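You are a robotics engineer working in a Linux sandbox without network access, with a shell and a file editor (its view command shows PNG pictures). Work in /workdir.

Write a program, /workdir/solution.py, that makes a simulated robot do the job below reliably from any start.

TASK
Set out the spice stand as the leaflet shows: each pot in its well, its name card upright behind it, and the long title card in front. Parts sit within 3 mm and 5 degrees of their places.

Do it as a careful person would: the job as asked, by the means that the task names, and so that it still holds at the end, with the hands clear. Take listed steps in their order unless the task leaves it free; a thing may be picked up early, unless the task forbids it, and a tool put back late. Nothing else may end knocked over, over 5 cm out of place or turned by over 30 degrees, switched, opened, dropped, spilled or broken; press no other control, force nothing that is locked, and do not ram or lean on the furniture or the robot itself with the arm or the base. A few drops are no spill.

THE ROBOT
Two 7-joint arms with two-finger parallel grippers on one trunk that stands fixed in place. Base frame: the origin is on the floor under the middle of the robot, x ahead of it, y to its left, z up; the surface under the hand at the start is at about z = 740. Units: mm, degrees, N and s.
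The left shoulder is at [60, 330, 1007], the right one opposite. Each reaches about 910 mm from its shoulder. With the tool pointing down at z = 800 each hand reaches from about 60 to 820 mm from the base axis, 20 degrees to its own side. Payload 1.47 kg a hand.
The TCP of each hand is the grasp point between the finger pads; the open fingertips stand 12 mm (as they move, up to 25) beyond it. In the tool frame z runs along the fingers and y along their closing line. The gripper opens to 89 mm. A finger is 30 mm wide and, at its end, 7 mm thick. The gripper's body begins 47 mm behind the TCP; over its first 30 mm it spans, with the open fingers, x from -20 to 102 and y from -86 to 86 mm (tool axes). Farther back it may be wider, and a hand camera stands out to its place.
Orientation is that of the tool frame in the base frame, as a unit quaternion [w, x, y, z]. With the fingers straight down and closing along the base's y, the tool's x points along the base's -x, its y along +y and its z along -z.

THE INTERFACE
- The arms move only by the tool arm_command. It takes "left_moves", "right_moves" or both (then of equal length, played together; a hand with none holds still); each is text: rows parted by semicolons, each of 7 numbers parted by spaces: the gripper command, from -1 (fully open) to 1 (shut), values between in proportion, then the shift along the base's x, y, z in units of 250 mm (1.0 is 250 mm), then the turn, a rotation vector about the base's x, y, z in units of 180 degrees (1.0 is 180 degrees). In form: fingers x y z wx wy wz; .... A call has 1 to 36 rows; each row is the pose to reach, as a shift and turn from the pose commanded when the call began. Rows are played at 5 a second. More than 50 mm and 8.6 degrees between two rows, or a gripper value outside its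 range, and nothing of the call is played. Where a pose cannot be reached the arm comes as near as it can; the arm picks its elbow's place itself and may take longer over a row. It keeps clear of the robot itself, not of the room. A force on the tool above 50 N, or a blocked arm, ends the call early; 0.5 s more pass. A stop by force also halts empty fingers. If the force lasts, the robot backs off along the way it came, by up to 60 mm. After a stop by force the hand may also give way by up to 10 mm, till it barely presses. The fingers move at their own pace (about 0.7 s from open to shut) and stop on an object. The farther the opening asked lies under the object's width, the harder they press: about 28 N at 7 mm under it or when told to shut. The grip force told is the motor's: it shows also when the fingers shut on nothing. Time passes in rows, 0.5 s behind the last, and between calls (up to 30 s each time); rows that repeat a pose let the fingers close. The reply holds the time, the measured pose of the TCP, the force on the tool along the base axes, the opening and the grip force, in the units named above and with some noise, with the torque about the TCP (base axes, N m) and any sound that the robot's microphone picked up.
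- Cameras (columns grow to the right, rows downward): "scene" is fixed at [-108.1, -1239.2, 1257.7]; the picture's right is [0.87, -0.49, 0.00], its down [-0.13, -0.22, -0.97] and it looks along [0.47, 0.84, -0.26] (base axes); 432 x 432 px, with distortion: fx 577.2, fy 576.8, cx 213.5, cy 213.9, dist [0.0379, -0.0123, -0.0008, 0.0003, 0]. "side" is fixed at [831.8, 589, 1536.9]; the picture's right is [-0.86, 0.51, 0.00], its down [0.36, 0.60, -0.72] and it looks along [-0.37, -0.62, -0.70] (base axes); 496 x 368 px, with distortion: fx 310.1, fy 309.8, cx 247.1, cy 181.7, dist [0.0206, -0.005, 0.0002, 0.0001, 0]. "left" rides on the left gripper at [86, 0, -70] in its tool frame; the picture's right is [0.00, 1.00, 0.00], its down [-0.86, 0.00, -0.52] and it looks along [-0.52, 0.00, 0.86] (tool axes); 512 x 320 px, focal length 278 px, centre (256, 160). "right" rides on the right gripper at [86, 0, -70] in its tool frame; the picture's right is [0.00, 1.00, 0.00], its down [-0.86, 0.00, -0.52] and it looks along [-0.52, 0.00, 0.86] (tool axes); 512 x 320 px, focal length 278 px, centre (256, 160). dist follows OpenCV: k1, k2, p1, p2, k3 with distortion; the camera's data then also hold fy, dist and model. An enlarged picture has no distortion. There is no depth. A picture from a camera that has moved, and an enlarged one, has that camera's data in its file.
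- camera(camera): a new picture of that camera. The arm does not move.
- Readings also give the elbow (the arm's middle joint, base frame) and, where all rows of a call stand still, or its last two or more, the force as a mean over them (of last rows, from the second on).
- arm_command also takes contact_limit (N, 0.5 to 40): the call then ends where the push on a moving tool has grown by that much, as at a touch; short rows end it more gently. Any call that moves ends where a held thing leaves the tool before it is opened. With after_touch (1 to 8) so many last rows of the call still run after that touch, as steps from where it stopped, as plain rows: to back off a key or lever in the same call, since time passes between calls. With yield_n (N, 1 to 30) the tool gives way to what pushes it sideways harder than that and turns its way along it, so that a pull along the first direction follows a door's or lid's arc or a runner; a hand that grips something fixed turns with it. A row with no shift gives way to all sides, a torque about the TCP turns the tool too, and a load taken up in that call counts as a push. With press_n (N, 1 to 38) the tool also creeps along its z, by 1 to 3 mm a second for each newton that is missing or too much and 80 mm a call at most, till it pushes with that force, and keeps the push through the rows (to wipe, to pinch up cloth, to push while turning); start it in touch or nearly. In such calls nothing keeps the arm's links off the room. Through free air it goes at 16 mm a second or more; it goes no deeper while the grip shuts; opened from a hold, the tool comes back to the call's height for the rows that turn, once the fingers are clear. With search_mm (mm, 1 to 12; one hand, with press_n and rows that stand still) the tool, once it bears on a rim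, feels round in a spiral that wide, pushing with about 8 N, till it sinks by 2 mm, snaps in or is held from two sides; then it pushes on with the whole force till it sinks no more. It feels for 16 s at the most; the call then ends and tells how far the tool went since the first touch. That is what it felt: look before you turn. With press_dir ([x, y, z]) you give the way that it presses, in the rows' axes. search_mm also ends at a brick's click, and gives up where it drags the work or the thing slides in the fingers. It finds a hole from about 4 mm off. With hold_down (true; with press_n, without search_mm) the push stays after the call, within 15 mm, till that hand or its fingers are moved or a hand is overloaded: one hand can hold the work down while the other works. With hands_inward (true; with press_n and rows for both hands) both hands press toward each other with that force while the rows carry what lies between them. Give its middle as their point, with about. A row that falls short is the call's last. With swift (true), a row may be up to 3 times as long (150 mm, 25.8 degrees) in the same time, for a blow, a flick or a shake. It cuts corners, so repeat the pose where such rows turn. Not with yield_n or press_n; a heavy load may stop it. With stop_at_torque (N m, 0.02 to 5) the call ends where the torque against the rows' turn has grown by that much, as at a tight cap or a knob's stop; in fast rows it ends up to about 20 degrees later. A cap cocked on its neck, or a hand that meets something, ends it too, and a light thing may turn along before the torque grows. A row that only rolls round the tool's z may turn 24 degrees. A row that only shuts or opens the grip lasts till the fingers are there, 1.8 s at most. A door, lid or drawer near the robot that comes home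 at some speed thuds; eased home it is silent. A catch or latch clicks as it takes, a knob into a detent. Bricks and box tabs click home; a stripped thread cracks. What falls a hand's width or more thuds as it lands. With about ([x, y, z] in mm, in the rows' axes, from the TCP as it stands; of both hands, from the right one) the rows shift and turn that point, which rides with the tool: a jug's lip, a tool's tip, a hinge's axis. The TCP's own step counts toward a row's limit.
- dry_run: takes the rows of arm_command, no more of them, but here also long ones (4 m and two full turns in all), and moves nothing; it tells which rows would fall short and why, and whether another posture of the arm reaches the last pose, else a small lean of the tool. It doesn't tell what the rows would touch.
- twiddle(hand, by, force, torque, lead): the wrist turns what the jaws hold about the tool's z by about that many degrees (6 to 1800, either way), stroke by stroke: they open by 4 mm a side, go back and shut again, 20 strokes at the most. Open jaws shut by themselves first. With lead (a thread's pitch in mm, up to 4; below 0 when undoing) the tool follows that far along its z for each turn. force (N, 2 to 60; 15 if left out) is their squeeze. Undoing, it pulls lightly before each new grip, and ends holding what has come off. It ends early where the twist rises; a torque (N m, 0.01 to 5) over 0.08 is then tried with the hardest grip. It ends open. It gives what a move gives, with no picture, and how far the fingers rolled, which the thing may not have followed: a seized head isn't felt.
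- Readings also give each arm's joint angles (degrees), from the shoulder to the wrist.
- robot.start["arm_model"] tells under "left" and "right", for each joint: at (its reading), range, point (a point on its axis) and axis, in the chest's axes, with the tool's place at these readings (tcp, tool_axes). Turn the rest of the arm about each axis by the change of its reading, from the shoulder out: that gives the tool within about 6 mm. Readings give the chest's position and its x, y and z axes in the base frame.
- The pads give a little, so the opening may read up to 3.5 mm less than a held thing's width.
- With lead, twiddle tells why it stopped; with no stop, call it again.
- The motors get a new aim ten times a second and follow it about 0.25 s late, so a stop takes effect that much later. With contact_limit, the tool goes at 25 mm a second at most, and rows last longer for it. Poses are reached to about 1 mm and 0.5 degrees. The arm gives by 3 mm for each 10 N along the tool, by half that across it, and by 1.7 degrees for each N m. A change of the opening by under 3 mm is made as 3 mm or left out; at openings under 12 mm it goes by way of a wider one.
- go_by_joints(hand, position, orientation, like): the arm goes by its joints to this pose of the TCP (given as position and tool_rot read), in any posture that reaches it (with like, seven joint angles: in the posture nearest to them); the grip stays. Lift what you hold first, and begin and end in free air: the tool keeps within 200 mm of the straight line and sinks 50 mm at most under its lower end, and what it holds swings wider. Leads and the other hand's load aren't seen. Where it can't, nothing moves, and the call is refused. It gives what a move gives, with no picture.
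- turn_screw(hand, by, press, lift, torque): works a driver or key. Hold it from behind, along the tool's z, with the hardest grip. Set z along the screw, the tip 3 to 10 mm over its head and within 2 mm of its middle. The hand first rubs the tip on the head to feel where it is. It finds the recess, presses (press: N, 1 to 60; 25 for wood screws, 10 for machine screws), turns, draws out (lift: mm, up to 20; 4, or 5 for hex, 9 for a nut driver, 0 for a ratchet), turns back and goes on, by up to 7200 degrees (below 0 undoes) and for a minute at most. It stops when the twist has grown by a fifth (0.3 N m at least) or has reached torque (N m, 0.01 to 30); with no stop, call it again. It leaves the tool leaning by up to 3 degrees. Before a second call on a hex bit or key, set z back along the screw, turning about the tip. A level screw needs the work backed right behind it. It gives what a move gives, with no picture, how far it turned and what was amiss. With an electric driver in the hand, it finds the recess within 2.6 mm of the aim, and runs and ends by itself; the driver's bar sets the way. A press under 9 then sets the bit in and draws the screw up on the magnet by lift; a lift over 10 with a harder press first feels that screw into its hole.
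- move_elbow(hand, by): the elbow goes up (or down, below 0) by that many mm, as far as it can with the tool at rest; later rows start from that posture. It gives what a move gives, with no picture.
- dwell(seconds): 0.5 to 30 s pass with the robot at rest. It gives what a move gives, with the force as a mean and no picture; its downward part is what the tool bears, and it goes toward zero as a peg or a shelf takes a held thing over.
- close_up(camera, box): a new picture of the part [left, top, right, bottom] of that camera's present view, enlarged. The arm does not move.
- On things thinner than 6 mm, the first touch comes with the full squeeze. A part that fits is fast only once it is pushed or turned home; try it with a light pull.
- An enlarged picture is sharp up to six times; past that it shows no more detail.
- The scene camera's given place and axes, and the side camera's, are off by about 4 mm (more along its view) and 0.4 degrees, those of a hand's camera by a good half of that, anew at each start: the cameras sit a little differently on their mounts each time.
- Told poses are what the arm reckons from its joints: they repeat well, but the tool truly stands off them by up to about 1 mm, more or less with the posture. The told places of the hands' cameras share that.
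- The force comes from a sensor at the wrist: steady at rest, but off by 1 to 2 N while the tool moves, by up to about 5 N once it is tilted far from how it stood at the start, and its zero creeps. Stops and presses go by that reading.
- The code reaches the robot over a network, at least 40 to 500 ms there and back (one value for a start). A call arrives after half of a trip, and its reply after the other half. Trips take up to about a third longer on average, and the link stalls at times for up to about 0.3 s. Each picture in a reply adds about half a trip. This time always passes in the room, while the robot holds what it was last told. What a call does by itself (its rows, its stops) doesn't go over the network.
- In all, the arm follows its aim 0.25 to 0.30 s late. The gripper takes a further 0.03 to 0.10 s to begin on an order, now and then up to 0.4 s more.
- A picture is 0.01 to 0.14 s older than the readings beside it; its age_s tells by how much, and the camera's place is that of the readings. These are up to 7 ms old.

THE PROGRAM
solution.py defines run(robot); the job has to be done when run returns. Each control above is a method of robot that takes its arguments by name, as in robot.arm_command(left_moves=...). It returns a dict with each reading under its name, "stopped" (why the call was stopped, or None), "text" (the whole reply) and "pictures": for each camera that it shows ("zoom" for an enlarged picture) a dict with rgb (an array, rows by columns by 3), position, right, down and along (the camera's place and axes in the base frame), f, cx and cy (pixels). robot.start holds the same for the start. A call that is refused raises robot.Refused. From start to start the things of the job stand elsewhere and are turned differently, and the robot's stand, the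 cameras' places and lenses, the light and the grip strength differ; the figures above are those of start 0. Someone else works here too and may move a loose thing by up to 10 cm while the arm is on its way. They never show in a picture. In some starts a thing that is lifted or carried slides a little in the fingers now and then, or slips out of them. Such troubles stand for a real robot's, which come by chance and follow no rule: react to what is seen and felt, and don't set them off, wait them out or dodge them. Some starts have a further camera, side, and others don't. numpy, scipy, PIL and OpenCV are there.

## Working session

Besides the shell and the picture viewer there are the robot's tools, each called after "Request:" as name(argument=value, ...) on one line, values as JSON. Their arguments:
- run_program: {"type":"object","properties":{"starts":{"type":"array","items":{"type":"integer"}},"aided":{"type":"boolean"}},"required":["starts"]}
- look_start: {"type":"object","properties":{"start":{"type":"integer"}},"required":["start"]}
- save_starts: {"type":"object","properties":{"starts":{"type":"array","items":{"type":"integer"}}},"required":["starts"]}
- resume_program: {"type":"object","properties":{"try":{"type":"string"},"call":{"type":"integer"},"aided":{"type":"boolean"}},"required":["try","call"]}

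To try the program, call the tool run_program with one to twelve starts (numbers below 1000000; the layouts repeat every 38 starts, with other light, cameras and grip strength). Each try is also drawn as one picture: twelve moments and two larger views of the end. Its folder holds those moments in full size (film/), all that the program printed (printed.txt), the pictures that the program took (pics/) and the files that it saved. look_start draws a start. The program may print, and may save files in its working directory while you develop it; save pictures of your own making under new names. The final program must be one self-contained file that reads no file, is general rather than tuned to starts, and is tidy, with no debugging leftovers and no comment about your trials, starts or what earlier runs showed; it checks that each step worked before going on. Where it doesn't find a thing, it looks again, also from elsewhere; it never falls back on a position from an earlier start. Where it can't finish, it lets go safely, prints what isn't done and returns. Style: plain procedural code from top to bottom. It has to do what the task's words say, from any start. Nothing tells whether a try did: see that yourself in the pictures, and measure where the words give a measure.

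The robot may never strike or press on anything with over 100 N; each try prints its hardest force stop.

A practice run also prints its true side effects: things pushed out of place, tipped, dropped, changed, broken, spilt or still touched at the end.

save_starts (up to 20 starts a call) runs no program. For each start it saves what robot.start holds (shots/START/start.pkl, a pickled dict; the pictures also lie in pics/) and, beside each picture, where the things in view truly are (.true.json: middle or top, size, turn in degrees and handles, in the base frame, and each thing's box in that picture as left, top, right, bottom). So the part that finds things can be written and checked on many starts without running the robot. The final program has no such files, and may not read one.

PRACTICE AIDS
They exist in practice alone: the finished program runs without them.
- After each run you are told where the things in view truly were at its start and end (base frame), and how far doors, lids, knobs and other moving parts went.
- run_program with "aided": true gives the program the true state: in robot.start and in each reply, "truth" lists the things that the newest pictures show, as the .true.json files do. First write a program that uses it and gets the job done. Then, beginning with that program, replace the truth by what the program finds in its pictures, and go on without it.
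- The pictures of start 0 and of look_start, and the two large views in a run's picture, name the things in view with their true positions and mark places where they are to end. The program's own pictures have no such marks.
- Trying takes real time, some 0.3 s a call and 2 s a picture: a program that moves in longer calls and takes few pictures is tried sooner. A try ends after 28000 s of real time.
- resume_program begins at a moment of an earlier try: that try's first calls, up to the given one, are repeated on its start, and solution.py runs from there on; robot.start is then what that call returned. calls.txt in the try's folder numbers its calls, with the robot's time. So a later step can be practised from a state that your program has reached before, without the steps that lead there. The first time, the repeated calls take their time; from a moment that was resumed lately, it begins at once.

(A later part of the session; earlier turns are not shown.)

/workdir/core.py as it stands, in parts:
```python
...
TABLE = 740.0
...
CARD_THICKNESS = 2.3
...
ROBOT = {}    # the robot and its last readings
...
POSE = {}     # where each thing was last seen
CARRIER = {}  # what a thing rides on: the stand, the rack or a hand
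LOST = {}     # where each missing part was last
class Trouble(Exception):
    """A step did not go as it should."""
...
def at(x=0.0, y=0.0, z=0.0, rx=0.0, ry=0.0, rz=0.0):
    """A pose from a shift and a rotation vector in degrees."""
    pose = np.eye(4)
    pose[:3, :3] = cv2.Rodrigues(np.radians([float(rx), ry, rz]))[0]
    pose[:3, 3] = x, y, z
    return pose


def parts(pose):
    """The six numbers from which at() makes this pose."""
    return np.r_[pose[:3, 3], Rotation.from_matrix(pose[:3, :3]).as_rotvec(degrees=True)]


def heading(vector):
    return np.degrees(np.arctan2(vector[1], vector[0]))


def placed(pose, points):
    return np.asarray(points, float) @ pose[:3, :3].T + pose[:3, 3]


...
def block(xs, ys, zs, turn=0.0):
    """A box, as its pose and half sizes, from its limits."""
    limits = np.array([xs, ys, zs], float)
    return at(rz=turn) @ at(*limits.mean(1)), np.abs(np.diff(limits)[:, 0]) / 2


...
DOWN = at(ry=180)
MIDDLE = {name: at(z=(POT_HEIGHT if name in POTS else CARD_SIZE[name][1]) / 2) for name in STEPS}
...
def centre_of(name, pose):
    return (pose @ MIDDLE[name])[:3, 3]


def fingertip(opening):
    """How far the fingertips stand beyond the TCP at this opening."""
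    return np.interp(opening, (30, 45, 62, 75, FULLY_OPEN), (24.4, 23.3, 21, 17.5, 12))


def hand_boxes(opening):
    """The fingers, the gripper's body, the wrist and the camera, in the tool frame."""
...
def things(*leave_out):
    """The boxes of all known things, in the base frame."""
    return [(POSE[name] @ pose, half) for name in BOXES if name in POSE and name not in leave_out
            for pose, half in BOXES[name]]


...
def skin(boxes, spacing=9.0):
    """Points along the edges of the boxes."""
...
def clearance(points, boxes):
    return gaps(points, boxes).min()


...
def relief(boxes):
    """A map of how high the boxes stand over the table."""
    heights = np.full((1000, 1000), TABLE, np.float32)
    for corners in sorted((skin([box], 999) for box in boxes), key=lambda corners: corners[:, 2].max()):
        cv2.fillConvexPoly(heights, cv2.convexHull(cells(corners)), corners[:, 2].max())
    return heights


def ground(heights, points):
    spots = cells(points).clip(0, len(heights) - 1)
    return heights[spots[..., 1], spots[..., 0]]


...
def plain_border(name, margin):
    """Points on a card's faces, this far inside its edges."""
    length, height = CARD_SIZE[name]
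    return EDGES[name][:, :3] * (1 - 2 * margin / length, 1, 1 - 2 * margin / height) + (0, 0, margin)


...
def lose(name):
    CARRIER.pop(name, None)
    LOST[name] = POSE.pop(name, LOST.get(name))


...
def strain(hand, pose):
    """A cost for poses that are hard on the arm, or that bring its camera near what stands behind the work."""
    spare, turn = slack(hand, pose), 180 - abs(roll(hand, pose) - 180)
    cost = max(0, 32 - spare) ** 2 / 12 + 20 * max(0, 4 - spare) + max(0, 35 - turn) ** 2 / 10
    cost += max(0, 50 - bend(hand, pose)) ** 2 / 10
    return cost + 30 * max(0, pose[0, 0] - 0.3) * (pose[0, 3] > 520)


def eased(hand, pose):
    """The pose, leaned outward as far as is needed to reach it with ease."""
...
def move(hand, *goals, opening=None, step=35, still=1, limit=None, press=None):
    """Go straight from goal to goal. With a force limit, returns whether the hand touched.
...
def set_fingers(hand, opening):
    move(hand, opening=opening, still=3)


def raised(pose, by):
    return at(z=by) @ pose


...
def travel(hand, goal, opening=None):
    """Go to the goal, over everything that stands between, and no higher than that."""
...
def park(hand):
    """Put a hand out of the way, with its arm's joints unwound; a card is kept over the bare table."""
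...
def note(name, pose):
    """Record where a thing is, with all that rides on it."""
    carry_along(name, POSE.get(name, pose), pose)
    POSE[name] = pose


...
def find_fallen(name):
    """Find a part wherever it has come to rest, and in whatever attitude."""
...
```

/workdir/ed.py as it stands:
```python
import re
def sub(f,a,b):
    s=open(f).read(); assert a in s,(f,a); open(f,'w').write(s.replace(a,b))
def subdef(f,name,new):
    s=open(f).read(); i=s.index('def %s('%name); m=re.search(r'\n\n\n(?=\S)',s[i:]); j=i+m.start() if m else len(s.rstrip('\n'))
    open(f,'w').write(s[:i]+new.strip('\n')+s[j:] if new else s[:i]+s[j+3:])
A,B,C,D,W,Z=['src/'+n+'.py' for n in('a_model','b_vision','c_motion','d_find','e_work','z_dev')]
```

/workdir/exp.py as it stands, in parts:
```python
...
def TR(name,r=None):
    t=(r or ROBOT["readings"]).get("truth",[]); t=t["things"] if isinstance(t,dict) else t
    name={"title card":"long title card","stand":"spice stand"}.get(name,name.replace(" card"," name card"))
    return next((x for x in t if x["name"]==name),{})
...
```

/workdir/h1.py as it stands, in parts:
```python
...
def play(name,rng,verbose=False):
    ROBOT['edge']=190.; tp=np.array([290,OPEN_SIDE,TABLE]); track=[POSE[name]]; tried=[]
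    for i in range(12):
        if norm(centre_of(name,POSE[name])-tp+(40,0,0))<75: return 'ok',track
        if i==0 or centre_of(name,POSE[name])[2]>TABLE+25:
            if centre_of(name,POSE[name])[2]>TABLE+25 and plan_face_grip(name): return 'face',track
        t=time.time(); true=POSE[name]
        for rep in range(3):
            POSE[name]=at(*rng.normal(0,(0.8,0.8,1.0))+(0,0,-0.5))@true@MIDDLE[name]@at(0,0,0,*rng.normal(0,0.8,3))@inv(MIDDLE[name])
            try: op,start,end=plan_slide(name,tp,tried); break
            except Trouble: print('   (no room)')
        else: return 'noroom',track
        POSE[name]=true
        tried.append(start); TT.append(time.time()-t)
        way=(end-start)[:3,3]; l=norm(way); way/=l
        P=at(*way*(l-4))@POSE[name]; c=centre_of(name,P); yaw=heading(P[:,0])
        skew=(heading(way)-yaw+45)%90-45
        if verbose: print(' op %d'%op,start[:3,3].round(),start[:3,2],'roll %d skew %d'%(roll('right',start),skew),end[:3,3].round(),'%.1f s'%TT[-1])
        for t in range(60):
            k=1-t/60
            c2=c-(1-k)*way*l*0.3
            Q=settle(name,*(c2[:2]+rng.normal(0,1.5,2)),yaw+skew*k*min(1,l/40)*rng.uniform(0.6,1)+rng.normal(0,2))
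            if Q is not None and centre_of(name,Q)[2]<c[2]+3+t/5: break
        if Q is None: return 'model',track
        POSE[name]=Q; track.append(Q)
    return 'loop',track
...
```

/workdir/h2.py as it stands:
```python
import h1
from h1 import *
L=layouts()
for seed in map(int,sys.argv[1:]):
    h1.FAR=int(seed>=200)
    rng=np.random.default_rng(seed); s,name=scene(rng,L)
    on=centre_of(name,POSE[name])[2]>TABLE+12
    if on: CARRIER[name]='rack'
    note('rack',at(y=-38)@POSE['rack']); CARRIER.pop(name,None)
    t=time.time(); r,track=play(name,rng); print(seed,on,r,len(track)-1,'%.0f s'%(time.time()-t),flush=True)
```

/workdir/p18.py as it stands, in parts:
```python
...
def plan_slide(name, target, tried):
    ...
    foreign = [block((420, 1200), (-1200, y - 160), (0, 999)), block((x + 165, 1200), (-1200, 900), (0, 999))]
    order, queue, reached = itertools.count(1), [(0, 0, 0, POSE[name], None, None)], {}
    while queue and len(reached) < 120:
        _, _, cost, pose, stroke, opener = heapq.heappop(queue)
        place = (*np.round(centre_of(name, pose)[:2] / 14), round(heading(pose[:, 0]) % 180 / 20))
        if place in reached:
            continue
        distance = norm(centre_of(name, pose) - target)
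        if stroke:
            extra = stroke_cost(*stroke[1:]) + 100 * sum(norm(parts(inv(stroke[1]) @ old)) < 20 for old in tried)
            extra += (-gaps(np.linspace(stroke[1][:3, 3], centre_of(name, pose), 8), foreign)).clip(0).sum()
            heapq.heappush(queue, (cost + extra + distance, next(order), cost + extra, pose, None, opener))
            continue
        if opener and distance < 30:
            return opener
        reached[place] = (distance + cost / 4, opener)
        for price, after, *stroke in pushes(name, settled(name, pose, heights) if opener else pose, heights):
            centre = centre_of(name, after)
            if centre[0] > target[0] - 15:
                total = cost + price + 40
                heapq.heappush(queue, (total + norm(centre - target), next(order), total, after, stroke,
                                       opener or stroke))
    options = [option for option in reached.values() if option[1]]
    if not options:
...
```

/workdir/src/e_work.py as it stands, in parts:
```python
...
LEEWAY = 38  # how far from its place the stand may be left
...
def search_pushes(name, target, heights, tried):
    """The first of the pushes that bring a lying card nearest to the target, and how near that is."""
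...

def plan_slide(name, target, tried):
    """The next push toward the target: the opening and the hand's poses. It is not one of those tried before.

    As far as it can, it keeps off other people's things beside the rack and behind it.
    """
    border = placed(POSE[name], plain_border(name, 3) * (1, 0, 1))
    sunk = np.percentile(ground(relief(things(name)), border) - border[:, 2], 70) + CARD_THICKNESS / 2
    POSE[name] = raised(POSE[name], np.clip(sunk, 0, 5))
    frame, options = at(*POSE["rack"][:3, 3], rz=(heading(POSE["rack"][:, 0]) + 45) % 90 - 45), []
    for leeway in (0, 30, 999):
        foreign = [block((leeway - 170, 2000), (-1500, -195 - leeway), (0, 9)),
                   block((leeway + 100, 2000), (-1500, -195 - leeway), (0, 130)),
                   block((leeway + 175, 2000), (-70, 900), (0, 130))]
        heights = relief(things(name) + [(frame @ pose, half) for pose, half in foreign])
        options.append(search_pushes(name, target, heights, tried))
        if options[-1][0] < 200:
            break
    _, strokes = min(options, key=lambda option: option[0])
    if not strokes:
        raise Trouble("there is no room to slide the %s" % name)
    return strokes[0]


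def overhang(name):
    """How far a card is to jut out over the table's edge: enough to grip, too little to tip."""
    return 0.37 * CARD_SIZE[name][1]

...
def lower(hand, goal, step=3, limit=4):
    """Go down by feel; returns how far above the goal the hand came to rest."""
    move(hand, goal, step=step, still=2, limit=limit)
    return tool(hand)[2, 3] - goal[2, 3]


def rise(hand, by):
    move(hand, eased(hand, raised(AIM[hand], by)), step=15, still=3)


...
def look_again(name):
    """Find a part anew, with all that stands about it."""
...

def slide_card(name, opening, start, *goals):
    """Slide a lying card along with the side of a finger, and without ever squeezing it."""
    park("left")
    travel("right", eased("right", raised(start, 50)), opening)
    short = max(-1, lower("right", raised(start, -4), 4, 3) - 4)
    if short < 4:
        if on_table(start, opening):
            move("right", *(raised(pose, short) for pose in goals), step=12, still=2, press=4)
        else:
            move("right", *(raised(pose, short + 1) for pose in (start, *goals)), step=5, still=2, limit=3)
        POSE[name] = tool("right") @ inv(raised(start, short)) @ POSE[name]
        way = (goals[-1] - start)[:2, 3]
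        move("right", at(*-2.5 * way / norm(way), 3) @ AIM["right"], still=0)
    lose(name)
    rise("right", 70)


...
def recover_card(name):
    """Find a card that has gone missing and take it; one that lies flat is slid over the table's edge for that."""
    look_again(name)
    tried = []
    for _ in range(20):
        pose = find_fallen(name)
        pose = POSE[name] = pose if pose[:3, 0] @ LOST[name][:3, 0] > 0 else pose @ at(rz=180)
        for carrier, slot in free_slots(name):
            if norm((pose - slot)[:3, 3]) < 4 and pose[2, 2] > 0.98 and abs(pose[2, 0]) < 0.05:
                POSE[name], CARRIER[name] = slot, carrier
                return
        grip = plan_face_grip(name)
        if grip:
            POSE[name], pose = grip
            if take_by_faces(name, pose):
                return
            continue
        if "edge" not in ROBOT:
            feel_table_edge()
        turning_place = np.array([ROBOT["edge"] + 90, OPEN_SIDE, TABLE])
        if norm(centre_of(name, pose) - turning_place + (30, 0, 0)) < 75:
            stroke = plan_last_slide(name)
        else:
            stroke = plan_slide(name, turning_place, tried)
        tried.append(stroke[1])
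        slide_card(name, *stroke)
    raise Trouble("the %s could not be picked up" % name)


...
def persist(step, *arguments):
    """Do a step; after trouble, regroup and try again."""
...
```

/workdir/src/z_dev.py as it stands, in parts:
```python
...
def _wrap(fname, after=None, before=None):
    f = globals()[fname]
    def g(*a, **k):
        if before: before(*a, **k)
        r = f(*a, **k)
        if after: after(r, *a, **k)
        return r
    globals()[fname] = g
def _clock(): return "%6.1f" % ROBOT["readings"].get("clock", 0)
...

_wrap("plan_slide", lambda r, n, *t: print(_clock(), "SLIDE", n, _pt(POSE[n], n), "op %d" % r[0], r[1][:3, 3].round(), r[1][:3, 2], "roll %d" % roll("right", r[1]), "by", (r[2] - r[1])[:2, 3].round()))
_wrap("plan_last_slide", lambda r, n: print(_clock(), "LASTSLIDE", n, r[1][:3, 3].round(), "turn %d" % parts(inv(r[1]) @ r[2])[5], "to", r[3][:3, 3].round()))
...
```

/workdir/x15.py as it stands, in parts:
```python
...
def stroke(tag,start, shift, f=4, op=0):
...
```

```bash
cd /workdir && cat h_a.txt; pkill -f h2.py; cat > p31.py <<'E'
from ed import *
subdef(W,'plan_slide','''
def plan_slide(name, target, tried):
    """The next push toward the target, none of those tried before; None if the rack should first make way.

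    As far as it can, it keeps off other people's things beside the rack and behind it.
    """
    border = placed(POSE[name], plain_border(name, 3) * (1, 0, 1))
    sunk = np.percentile(ground(relief(things(name)), border) - border[:, 2], 70) + CARD_THICKNESS / 2
    POSE[name] = raised(POSE[name], np.clip(sunk, 0, 5))
    rack, options = ROBOT.get("rack home", POSE["rack"]), []
    frame = at(*rack[:3, 3], rz=(heading(rack[:, 0]) + 45) % 90 - 45)
    for leeway in (0, 30, 999):
        if leeway > 30 and "rack home" not in ROBOT:
            return None
        foreign = [block((leeway - 170, 2000), (-1500, -195 - leeway), (0, 9)),
                   block((leeway + 100, 2000), (-1500, -195 - leeway), (0, 130)),
                   block((leeway + 175, 2000), (-70, 900), (0, 130))]
        heights = relief(things(name) + [(frame @ pose, half) for pose, half in foreign])
        options.append(search_pushes(name, target, heights, tried))
        if options[-1][0] < 200:
            break
    _, strokes = min(options, key=lambda option: option[0])
    if not strokes:
        raise Trouble("there is no room to slide the %s" % name)
    return strokes[0]
''')
sub(W,'''def slide_card(''','''def draw_rack_aside():
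    """Take the rack by one of its rails and draw it a little way from the stand."""
    points, options = skin(hand_boxes(32)), []
    for x, y, flip, tilt in itertools.product(range(-108, 109, 36), (-80, 0, 80), (0, 180), (0, -15, 15)):
        pose = POSE["rack"] @ at(x, y, 15 + abs(tilt) / 4, rz=flip) @ at(ry=tilt) @ DOWN @ at(z=-fingertip(32))
        gap = clearance(placed(pose, points), things("rack"))
        options.append((strain("right", pose) + max(0, 12 - gap) ** 2 + abs(y) / 10 + abs(tilt) + abs(x) / 20, pose))
    _, pose = min(options, key=lambda option: option[0])
    ROBOT["rack home"] = POSE["rack"]
    park("left")
    travel("right", eased("right", raised(pose, 70)), 32)
    if lower("right", pose, 5) < 3:
        set_fingers("right", 0)
        move("right", at(y=4 - LEEWAY) @ pose, step=4, still=3, limit=20)
        set_fingers("right", 32)
    rise("right", 70)


def slide_card(''')
sub(W,'''        tried.append(stroke[1])
        slide_card(name, *stroke)
''','''        if stroke:
            tried.append(stroke[1])
            slide_card(name, *stroke)
        else:
            draw_rack_aside()
            lose(name)
            look_again(name)
''')
sub(Z,'_wrap("plan_slide", lambda r, n, *t: print(','_wrap("draw_rack_aside", None, lambda: print(_clock(), "DRAWRACK"))\n_wrap("plan_slide", lambda r, n, *t: r and print(')
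sub('h1.py',"try: op,start,end=plan_slide(name,tp,tried); break","""try:
                r=plan_slide(name,tp,tried)
                if r is None:
                    print('   (rack)'); ROBOT['rack home']=POSE['rack']; POSE[name]=true
                    if centre_of(name,true)[2]>TABLE+12: CARRIER[name]='rack'
                    note('rack',at(y=-34)@POSE['rack']); CARRIER.pop(name,None); true=POSE[name]; continue
                op,start,end=r; break""")
sub('h1.py',"ROBOT['edge']=190.;","ROBOT.pop('rack home',0); ROBOT['edge']=190.;")
E
python3 p31.py; awk 'length>120{print FILENAME": "FNR}' src/[a-e]_*.py; cat x16.py; grep -n -E "close_up" runs/073_start1003/calls.txt | awk '$2>1130 && $2<1140'; sed -n '/^1136.8/,$p' runs/073_start1003/log.txt | head -0;  awk '$2>955 && $2<985' runs/073_start1003/calls.txt
```

```text
213 True ok 4 4 s
224 False ok 5 112 s
def run(robot):
    restore(robot); ROBOT["home"]=POSE["stand"]; CARRIER.pop(N,None); POSE.pop(N,None)
    LOST[N]=at(*TR(N,robot.camera(camera="right"))["centre"],rz=-90)@inv(MIDDLE[N])
    ROBOT["readings"]=robot.dwell(seconds=0.5); regroup()
    persist(set_part,N)
    print("done",TR(N))
412:412 1130.5 s close_up
414:414 1137.2 s close_up
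366 956.1 s arm_command
367 956.4 s close_up
368 967.2 s arm_command
369 970.5 s arm_command
370 970.8 s close_up
371 982.0 s arm_command
372 984.1 s arm_command
```

```bash
cd /workdir && grep -E "^ 970.5 TUMBLED" runs/073_start1003/log.txt | cut -c1-60; cat > x.py <<'E'
N="turmeric card"
def run(robot):
    restore(robot); ROBOT["home"]=POSE["stand"]; CARRIER.pop(N,None); POSE.pop(N,None)
    POSE[N]=LOST[N]=at(713,-199,760,rz=90)@at(rx=78)@inv(MIDDLE[N])
    POSE[N]=find_fallen(N); print("rack",parts(POSE["rack"]))
    draw_rack_aside(); lose(N); look_again(N); print("rack",parts(POSE["rack"]))
    persist(set_part,N)
    print("done",TR(N))
E
python3 exp.py 073_start1003 72 x.py dev
```

```text
 970.5 TUMBLED v73 turmeric card [ 713. -199.  759.] tilt 78
```

Request:
resume_program(try="073_start1003", call=370, aided=true)

```text
start 1003: the program ran to its end; ended at 2015 s after 277 calls; force stops 1, the hardest at 52 N; side effects: none; picture: runs/074_start1003/film.png
truly, at the start (base frame, mm): spice stand middle [646.0, -35.0, 768.0], turned -95.0 degrees; paprika pot middle [692.0, 182.0, 771.0], turned 1.0 degrees; paprika name card middle [760.0, -352.0, 785.0], turned -88.0 degrees; turmeric pot middle [600.0, 250.0, 771.0], turned -90.0 degrees; turmeric name card middle [756.0, -208.0, 785.0], turned -88.0 degrees; oregano pot middle [760.0, 168.0, 771.0], turned -90.0 degrees; oregano name card middle [676.0, -210.0, 785.0], turned -88.0 degrees; salt pot middle [680.0, 250.0, 771.0], turned -90.0 degrees; salt name card middle [680.0, -354.0, 785.0], turned -88.0 degrees; pepper pot middle [600.0, 168.0, 771.0], turned -90.0 degrees; pepper name card middle [758.0, -280.0, 785.0], turned -88.0 degrees; sumac pot middle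 [760.0, 250.0, 771.0], turned -90.0 degrees; sumac name card middle [678.0, -282.0, 785.0], turned -88.0 degrees; long title card middle [598.0, -284.0, 771.0], turned -88.0 degrees; red lead middle [606.0, -560.0, 743.0]; blue lead middle [606.0, -710.0, 743.0]
truly, at the end (base frame, mm): spice stand middle [610.0, -34.0, 768.0], turned -95.0 degrees; paprika pot middle [573.0, 44.0, 776.0], turned -5.0 degrees; paprika name card middle [612.0, 41.0, 790.0], turned -95.0 degrees; turmeric pot middle [567.0, -30.0, 776.0], turned -116.0 degrees; turmeric name card middle [605.0, -33.0, 790.0], turned 85.0 degrees; oregano pot middle [560.0, -104.0, 776.0], turned 20.0 degrees; oregano name card middle [675.0, -244.0, 785.0], turned -88.0 degrees; salt pot middle [658.0, 36.0, 802.0], turned -105.0 degrees; salt name card middle [697.0, 33.0, 816.0], turned -95.0 degrees; pepper pot middle [652.0, -37.0, 802.0], turned -115.0 degrees; pepper name card middle [690.0, -41.0, 816.0], turned -95.0 degrees; sumac pot middle [645.0, -111.0, 802.0], turned -145.0 degrees; sumac name card middle [683.0, -115.0, 816.0], turned -95.0 degrees; long title card middle [597.0, -318.0, 771.0], turned -88.0 degrees; grey pot board middle [680.0, 209.0, 746.0], turned -90.0 degrees; spice stand leaflet middle [927.0, -30.0, 873.0], turned -89.0 degrees
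rack [ 677.82 -281.04  740.      0.      0.    -88.36]
rack [ 677.48 -313.97  740.      0.      0.    -88.11]
Trouble: the right arm was stopped: stopped in row 19 (right hand): the force on the tool passed its limit at 52 N (the readings are from after the stop); the commanded pose is now the measured one.
Trouble: the right arm was stopped: it fell short.
Trouble: the right arm was stopped: it fell short.
Trouble: the turmeric card slipped out of the fingers.
done {'name': 'turmeric name card', 'centre': [605.0, -33.0, 790.0], 'size': [50.0, 2.0, 66.0], 'yaw': 85.0, 'tilt': 0, 'foot_top_z': [757.0, 823.0]}
```

```bash
cd /workdir && grep -v -E "fit v" runs/074_start1003/log.txt | grep -B9 -A3 -m1 "passed its limit" | cut -c1-190; grep -E "SLIDE|EDGE|FACEGRIP|Trouble|RECOVERED|PUTDOWN|REGROUP" runs/074_start1003/log.txt | cut -c1-185
```

```text
1398.8   mv r [ 803. -405.  888.] e [-0.5 -0.3  0.1] 0.0 sl 33 roll 333 w 88.8 F [ 0.  0. -0.] j [-17  53  25]  
1398.8 TUMBLED v19 turmeric card [ 867. -367.  740.] tilt 89 top 64 q 0.98 True TRUE [865.0, -367.0, 741.0] 90
1413.1   mv r [ 818. -376.  886.] e [-0.3  0.2  0. ] 0.3 sl 31 roll 20 w 88.8 F [0. 0. 0.] j [  7  54 -22]  
1413.1 TUMBLED v20 turmeric card [ 867. -365.  740.] tilt 89 top 63 q 0.97 True TRUE [865.0, -367.0, 741.0] 90
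1413.1 SLIDE turmeric card [ 867. -367.  741.] tilt 89 top 64 op 16 [ 888. -325.  772.] [ 0.48  0.01 -0.87] roll 243 by [-167. -344.]
1413.1   park left [ 560.  480. 1020.] [ -24.    9.    8.   98.   -1.   74. -121.] 
1426.8   mv r [ 889. -325.  821.] e [-0.3  0.1  0.7] 0.2 sl 14 roll 243 w 16.4 F [0. 0. 0.] j [-6 69 14]  
1430.6   mv r [ 888. -324.  773.] e [ 1.3  2.  -4.6] 0.8 sl 6 roll 244 w 16.4 F [0. 0. 1.] j [-5 77 14] stopped in row 15 (right hand): the force on the tool changed by as much as was asked;
1430.6   lower short 5.2
Trouble: the right arm was stopped: stopped in row 19 (right hand): the force on the tool passed its limit at 52 N (the readings are from after the stop); the commanded pose is now the measu
1435.2 REGROUP stopped in row 19 (right hand): the force on the tool passed its limit at 52 N (the readings are from after the stop); the commanded pose is now the measured one lost {'turmer
1438.0   mv r [ 825. -458.  954.] e [ 0.9 -0.2  1.7] 1.2 sl 45 roll 259 w 16.4 F [0. 0. 0.] j [-25  46  24]  
1440.0   park right [ 560. -480. 1021.] [ -23.    8.    6.   98.   -1.   73. -121.] 
1089.0 EDGE 247.5
1089.0 SLIDE turmeric card [ 801. -225.  750.] tilt 107 top 6 op 16 [ 790. -180.  783.] [ 0.14  0.03 -0.99] roll 254 by [ -4. -53.]
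1149.5 SLIDE turmeric card [ 802. -242.  751.] tilt 105 top 14 op 16 [ 806. -193.  780.] [ 0.2   0.04 -0.98] roll 261 by [   7. -214.]
1203.6 SLIDE turmeric card [ 804. -252.  750.] tilt 105 top 10 op 16 [ 789. -208.  779.] [ 0.12  0.02 -0.99] roll 260 by [   0. -130.]
1266.3 SLIDE turmeric card [ 814. -267.  749.] tilt 104 top 31 op 16 [ 813. -212.  772.] [ 0.22  0.04 -0.97] roll 263 by [   6. -186.]
1358.0 SLIDE turmeric card [ 840. -322.  741.] tilt 89 top 52 op 16 [ 828. -264.  768.] [ 0.26  0.02 -0.97] roll 266 by [   3. -102.]
1413.1 SLIDE turmeric card [ 867. -367.  741.] tilt 89 top 64 op 16 [ 888. -325.  772.] [ 0.48  0.01 -0.87] roll 243 by [-167. -344.]
Trouble: the right arm was stopped: stopped in row 19 (right hand): the force on the tool passed its limit at 52 N (the readings are from after the stop); the commanded pose is now the 
1435.2 REGROUP stopped in row 19 (right hand): the force on the tool passed its limit at 52 N (the readings are from after the stop); the commanded pose is now the measured one lost {'t
1470.5 SLIDE turmeric card [ 782. -461.  741.] tilt 89 top 31 op 0 [ 833. -452.  767.] [ 0.35 -0.05 -0.93] roll 280 by [-382.  -13.]
Trouble: the right arm was stopped: it fell short.
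1495.1 REGROUP None lost {'turmeric card': array([ 823., -451.,  741.])}  right joints allow a turn about the tool's z of: [350.0, -130.0] 
Trouble: the right arm was stopped: it fell short.
1498.0 REGROUP None lost {'turmeric card': array([ 823., -451.,  741.])} right joints allow a turn about the tool's z of: [330.0, -50.0] 
1675.8 SLIDE turmeric card [ 467. -480.  741.] tilt 90 top 39 op 16 [ 501. -432.  764.] [-0. -0. -1.] roll 252 by [-121. -209.]
1705.9 LASTSLIDE turmeric card [ 350. -681.  758.] turn -120 to [ 345. -681.  758.]
1737.4 LASTSLIDE turmeric card [ 347. -673.  758.] turn -9 to [ 253. -673.  758.]
1768.0 FACEGRIP [ 220. -676.  740.] [1.   0.   0.01] [-0.    1.    0.01] in card [ 0.  0. 68.] [ 0.  0. -1.] seat 1
Trouble: the turmeric card slipped out of the fingers.
1807.7 REGROUP stopped in row 30 (right hand): the held thing left the tool; the commanded pose is now the measured one lost {'turmeric card': array([ 355., -576.,  939.])}  right joint
1840.8 SLIDE turmeric card [ 423. -526.  741.] tilt 89 top 41 op 16 [ 455. -478.  764.] [-0. -0. -1.] roll 261 by [ -89. -163.]
1875.3 LASTSLIDE turmeric card [ 339. -681.  758.] turn -118 to [ 334. -681.  758.]
1905.4 LASTSLIDE turmeric card [ 334. -682.  758.] turn -8 to [ 253. -682.  758.]
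1936.7 FACEGRIP [ 220. -685.  740.] [ 1.   -0.    0.01] [0. 1. 0.] in card [ 0.  0. 68.] [ 0. -0. -1.] seat 1
1986.1 RECOVERED turmeric card right
```

```bash
cd /workdir && grep -v -E "fit v" runs/074_start1003/log.txt | grep -A14 -m1 "DRAWRACK" | cut -c1-170; grep -v -E "fit v" runs/074_start1003/log.txt | sed -n '/^1470.5 SLIDE/,/^1520/p' | head -16 | cut -c1-170; grep -v -E "fit v" runs/074_start1003/log.txt | grep -A7 -E "^(1149.5|1203.6|1266.3|1358.0) SLIDE" | grep -E "SLIDE|lower|stopped"| cut -c1-170
```

```text
 991.5 DRAWRACK
 991.5   park left [ 560.  480. 1020.] [ -25.    9.    9.   98.   -1.   74. -121.] 
1004.6   mv r [ 678. -281.  849.] e [0.1 0.2 0.1] 0.4 sl 99 roll 87 w 31.5 F [-0.  0.  0.] j [ 19  37 -18]  
1008.6   mv r [ 678. -281.  780.] e [ 0.4  0.2 -0.2] 0.2 sl 104 roll 87 w 31.5 F [-0.  0.  0.] j [ 18  43 -17]  
1008.6   lower short 0.2
1010.5   mv r [ 678. -281.  780.] e [0. 0. 0.] 0.0 sl 104 roll 87 w 18.1 F [-1. -0.  1.] j [ 18  43 -17]  
1013.7   mv r [ 678. -315.  780.] e [-0.   0.1 -0.4] 0.2 sl 106 roll 90 w 18.1 F [1. 2. 1.] j [ 15  43 -17]  
1015.4   mv r [ 678. -316.  779.] e [0. 0. 0.] 0.0 sl 106 roll 90 w 31.5 F [0. 0. 0.] j [ 15  43 -17]  
1017.8   mv r [ 678. -315.  849.] e [-0.2  0.2 -0.1] 0.1 sl 100 roll 90 w 31.5 F [-0.  0.  0.] j [ 16  37 -19]  
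1017.8   park left [ 560.  480. 1020.] [ -25.    9.    9.   98.   -1.   74. -121.] 
1026.9   mv r [ 566. -240. 1025.] e [ 0.1  0.  -0.1] 0.2 sl 183 roll 329 w 88.4 F [-0.  0. -0.] j [ 3 -1  9]  
rack [ 677.48 -313.97  740.      0.      0.    -88.11]
1026.9 PART turmeric card
1026.9   park left [ 560.  480. 1020.] [ -25.    9.    9.   98.   -1.   74. -121.] 
1030.0   mv r [ 570. -264. 1025.] e [-0.2 -0.3  0.2] 0.2 sl 181 roll 327 w 88.4 F [ 0. -0.  0.] j [ 2 -1  8]  
1470.5 SLIDE turmeric card [ 782. -461.  741.] tilt 89 top 31 op 0 [ 833. -452.  767.] [ 0.35 -0.05 -0.93] roll 280 by [-382.  -13.]
1470.5   park left [ 560.  480. 1020.] [ -24.    9.    7.   98.   -1.   74. -121.] 
1484.4   mv r [ 833. -452.  817.] e [-0.1 -0.2  0.1] 0.3 sl 26 roll 281 w 0.0 F [0. 0. 0.] j [-12  61   6]  
1488.2   mv r [ 833. -452.  767.] e [-0.2  1.2 -3.8] 0.3 sl 25 roll 281 w 0.0 F [-0.  0.  0.] j [-12  66   5] stopped in row 15 (right hand): the force on the tool change
1488.2   lower short 4.0
Trouble: the right arm was stopped: it fell short.
1495.1 REGROUP None lost {'turmeric card': array([ 823., -451.,  741.])}  right joints allow a turn about the tool's z of: [350.0, -130.0] 
Trouble: the right arm was stopped: it fell short.
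1498.0 REGROUP None lost {'turmeric card': array([ 823., -451.,  741.])} right joints allow a turn about the tool's z of: [330.0, -50.0] 
1499.0   mv r [ 480. -464.  954.] e [-0.2  0.1  0.6] 0.0 sl 327 roll 290 w 0.0 F [0. 0. 0.] j [-70 -26  49]  
1501.0   park right [ 561. -480. 1020.] [ -22.    9.    6.   98.   -1.   74. -121.] 
1501.0   park left [ 560.  480. 1020.] [ -24.    9.    7.   98.   -1.   74. -121.] 
1501.0   park right [ 561. -480. 1020.] [ -22.    9.    6.   98.   -1.   74. -121.] 
1505.1   mv l [ 491.  -34. 1025.] e [ 0.2 -0.1 -0.2] 0.4 sl 132 roll 40 w 88.8 F [-0. -0.  2.] j [11 12 36]  
1505.1 PULL [0. 0. 0.]
1505.1 PART turmeric card
1149.5 SLIDE turmeric card [ 802. -242.  751.] tilt 105 top 14 op 16 [ 806. -193.  780.] [ 0.2   0.04 -0.98] roll 261 by [   7. -214.]
1181.2   lower short 0.1
1183.6   mv r [ 806. -214.  782.] e [193.3  -0.4   3.7] 0.3 sl 19 roll 262 w 15.1 F [ 1. -0.  2.] j [-2 67 24] stopped in row 8 (right hand): the force on the tool change
1203.6 SLIDE turmeric card [ 804. -252.  750.] tilt 105 top 10 op 16 [ 789. -208.  779.] [ 0.12  0.02 -0.99] roll 260 by [   0. -130.]
1237.4   mv r [ 790. -208.  780.] e [ 0.   1.3 -5.7] 0.2 sl 15 roll 260 w 15.5 F [0. 0. 1.] j [ 0 67 21] stopped in row 15 (right hand): the force on the tool changed by 
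1237.4   lower short 5.8
1240.1   mv r [ 789. -237.  782.] e [101.3   0.1   1.4] 0.2 sl 19 roll 262 w 15.5 F [0. 0. 0.] j [-3 65 22] stopped in row 10 (right hand): the force on the tool changed 
1266.3 SLIDE turmeric card [ 814. -267.  749.] tilt 104 top 31 op 16 [ 813. -212.  772.] [ 0.22  0.04 -0.97] roll 263 by [   6. -186.]
1282.5   mv r [ 813. -212.  770.] e [ 0.1  0.2 -1. ] 0.1 sl 15 roll 263 w 15.5 F [0. 0. 1.] j [ 0 69 20] stopped in row 16 (right hand): the force on the tool changed by 
1282.5   lower short 1.0
1358.0 SLIDE turmeric card [ 840. -322.  741.] tilt 89 top 52 op 16 [ 828. -264.  768.] [ 0.26  0.02 -0.97] roll 266 by [   3. -102.]
1387.4   mv r [ 827. -263.  770.] e [ 0.3  1.2 -5.4] 0.1 sl 15 roll 266 w 15.5 F [0. 0. 1.] j [-3 69 18] stopped in row 14 (right hand): the force on the tool changed by 
1387.4   lower short 5.5
```

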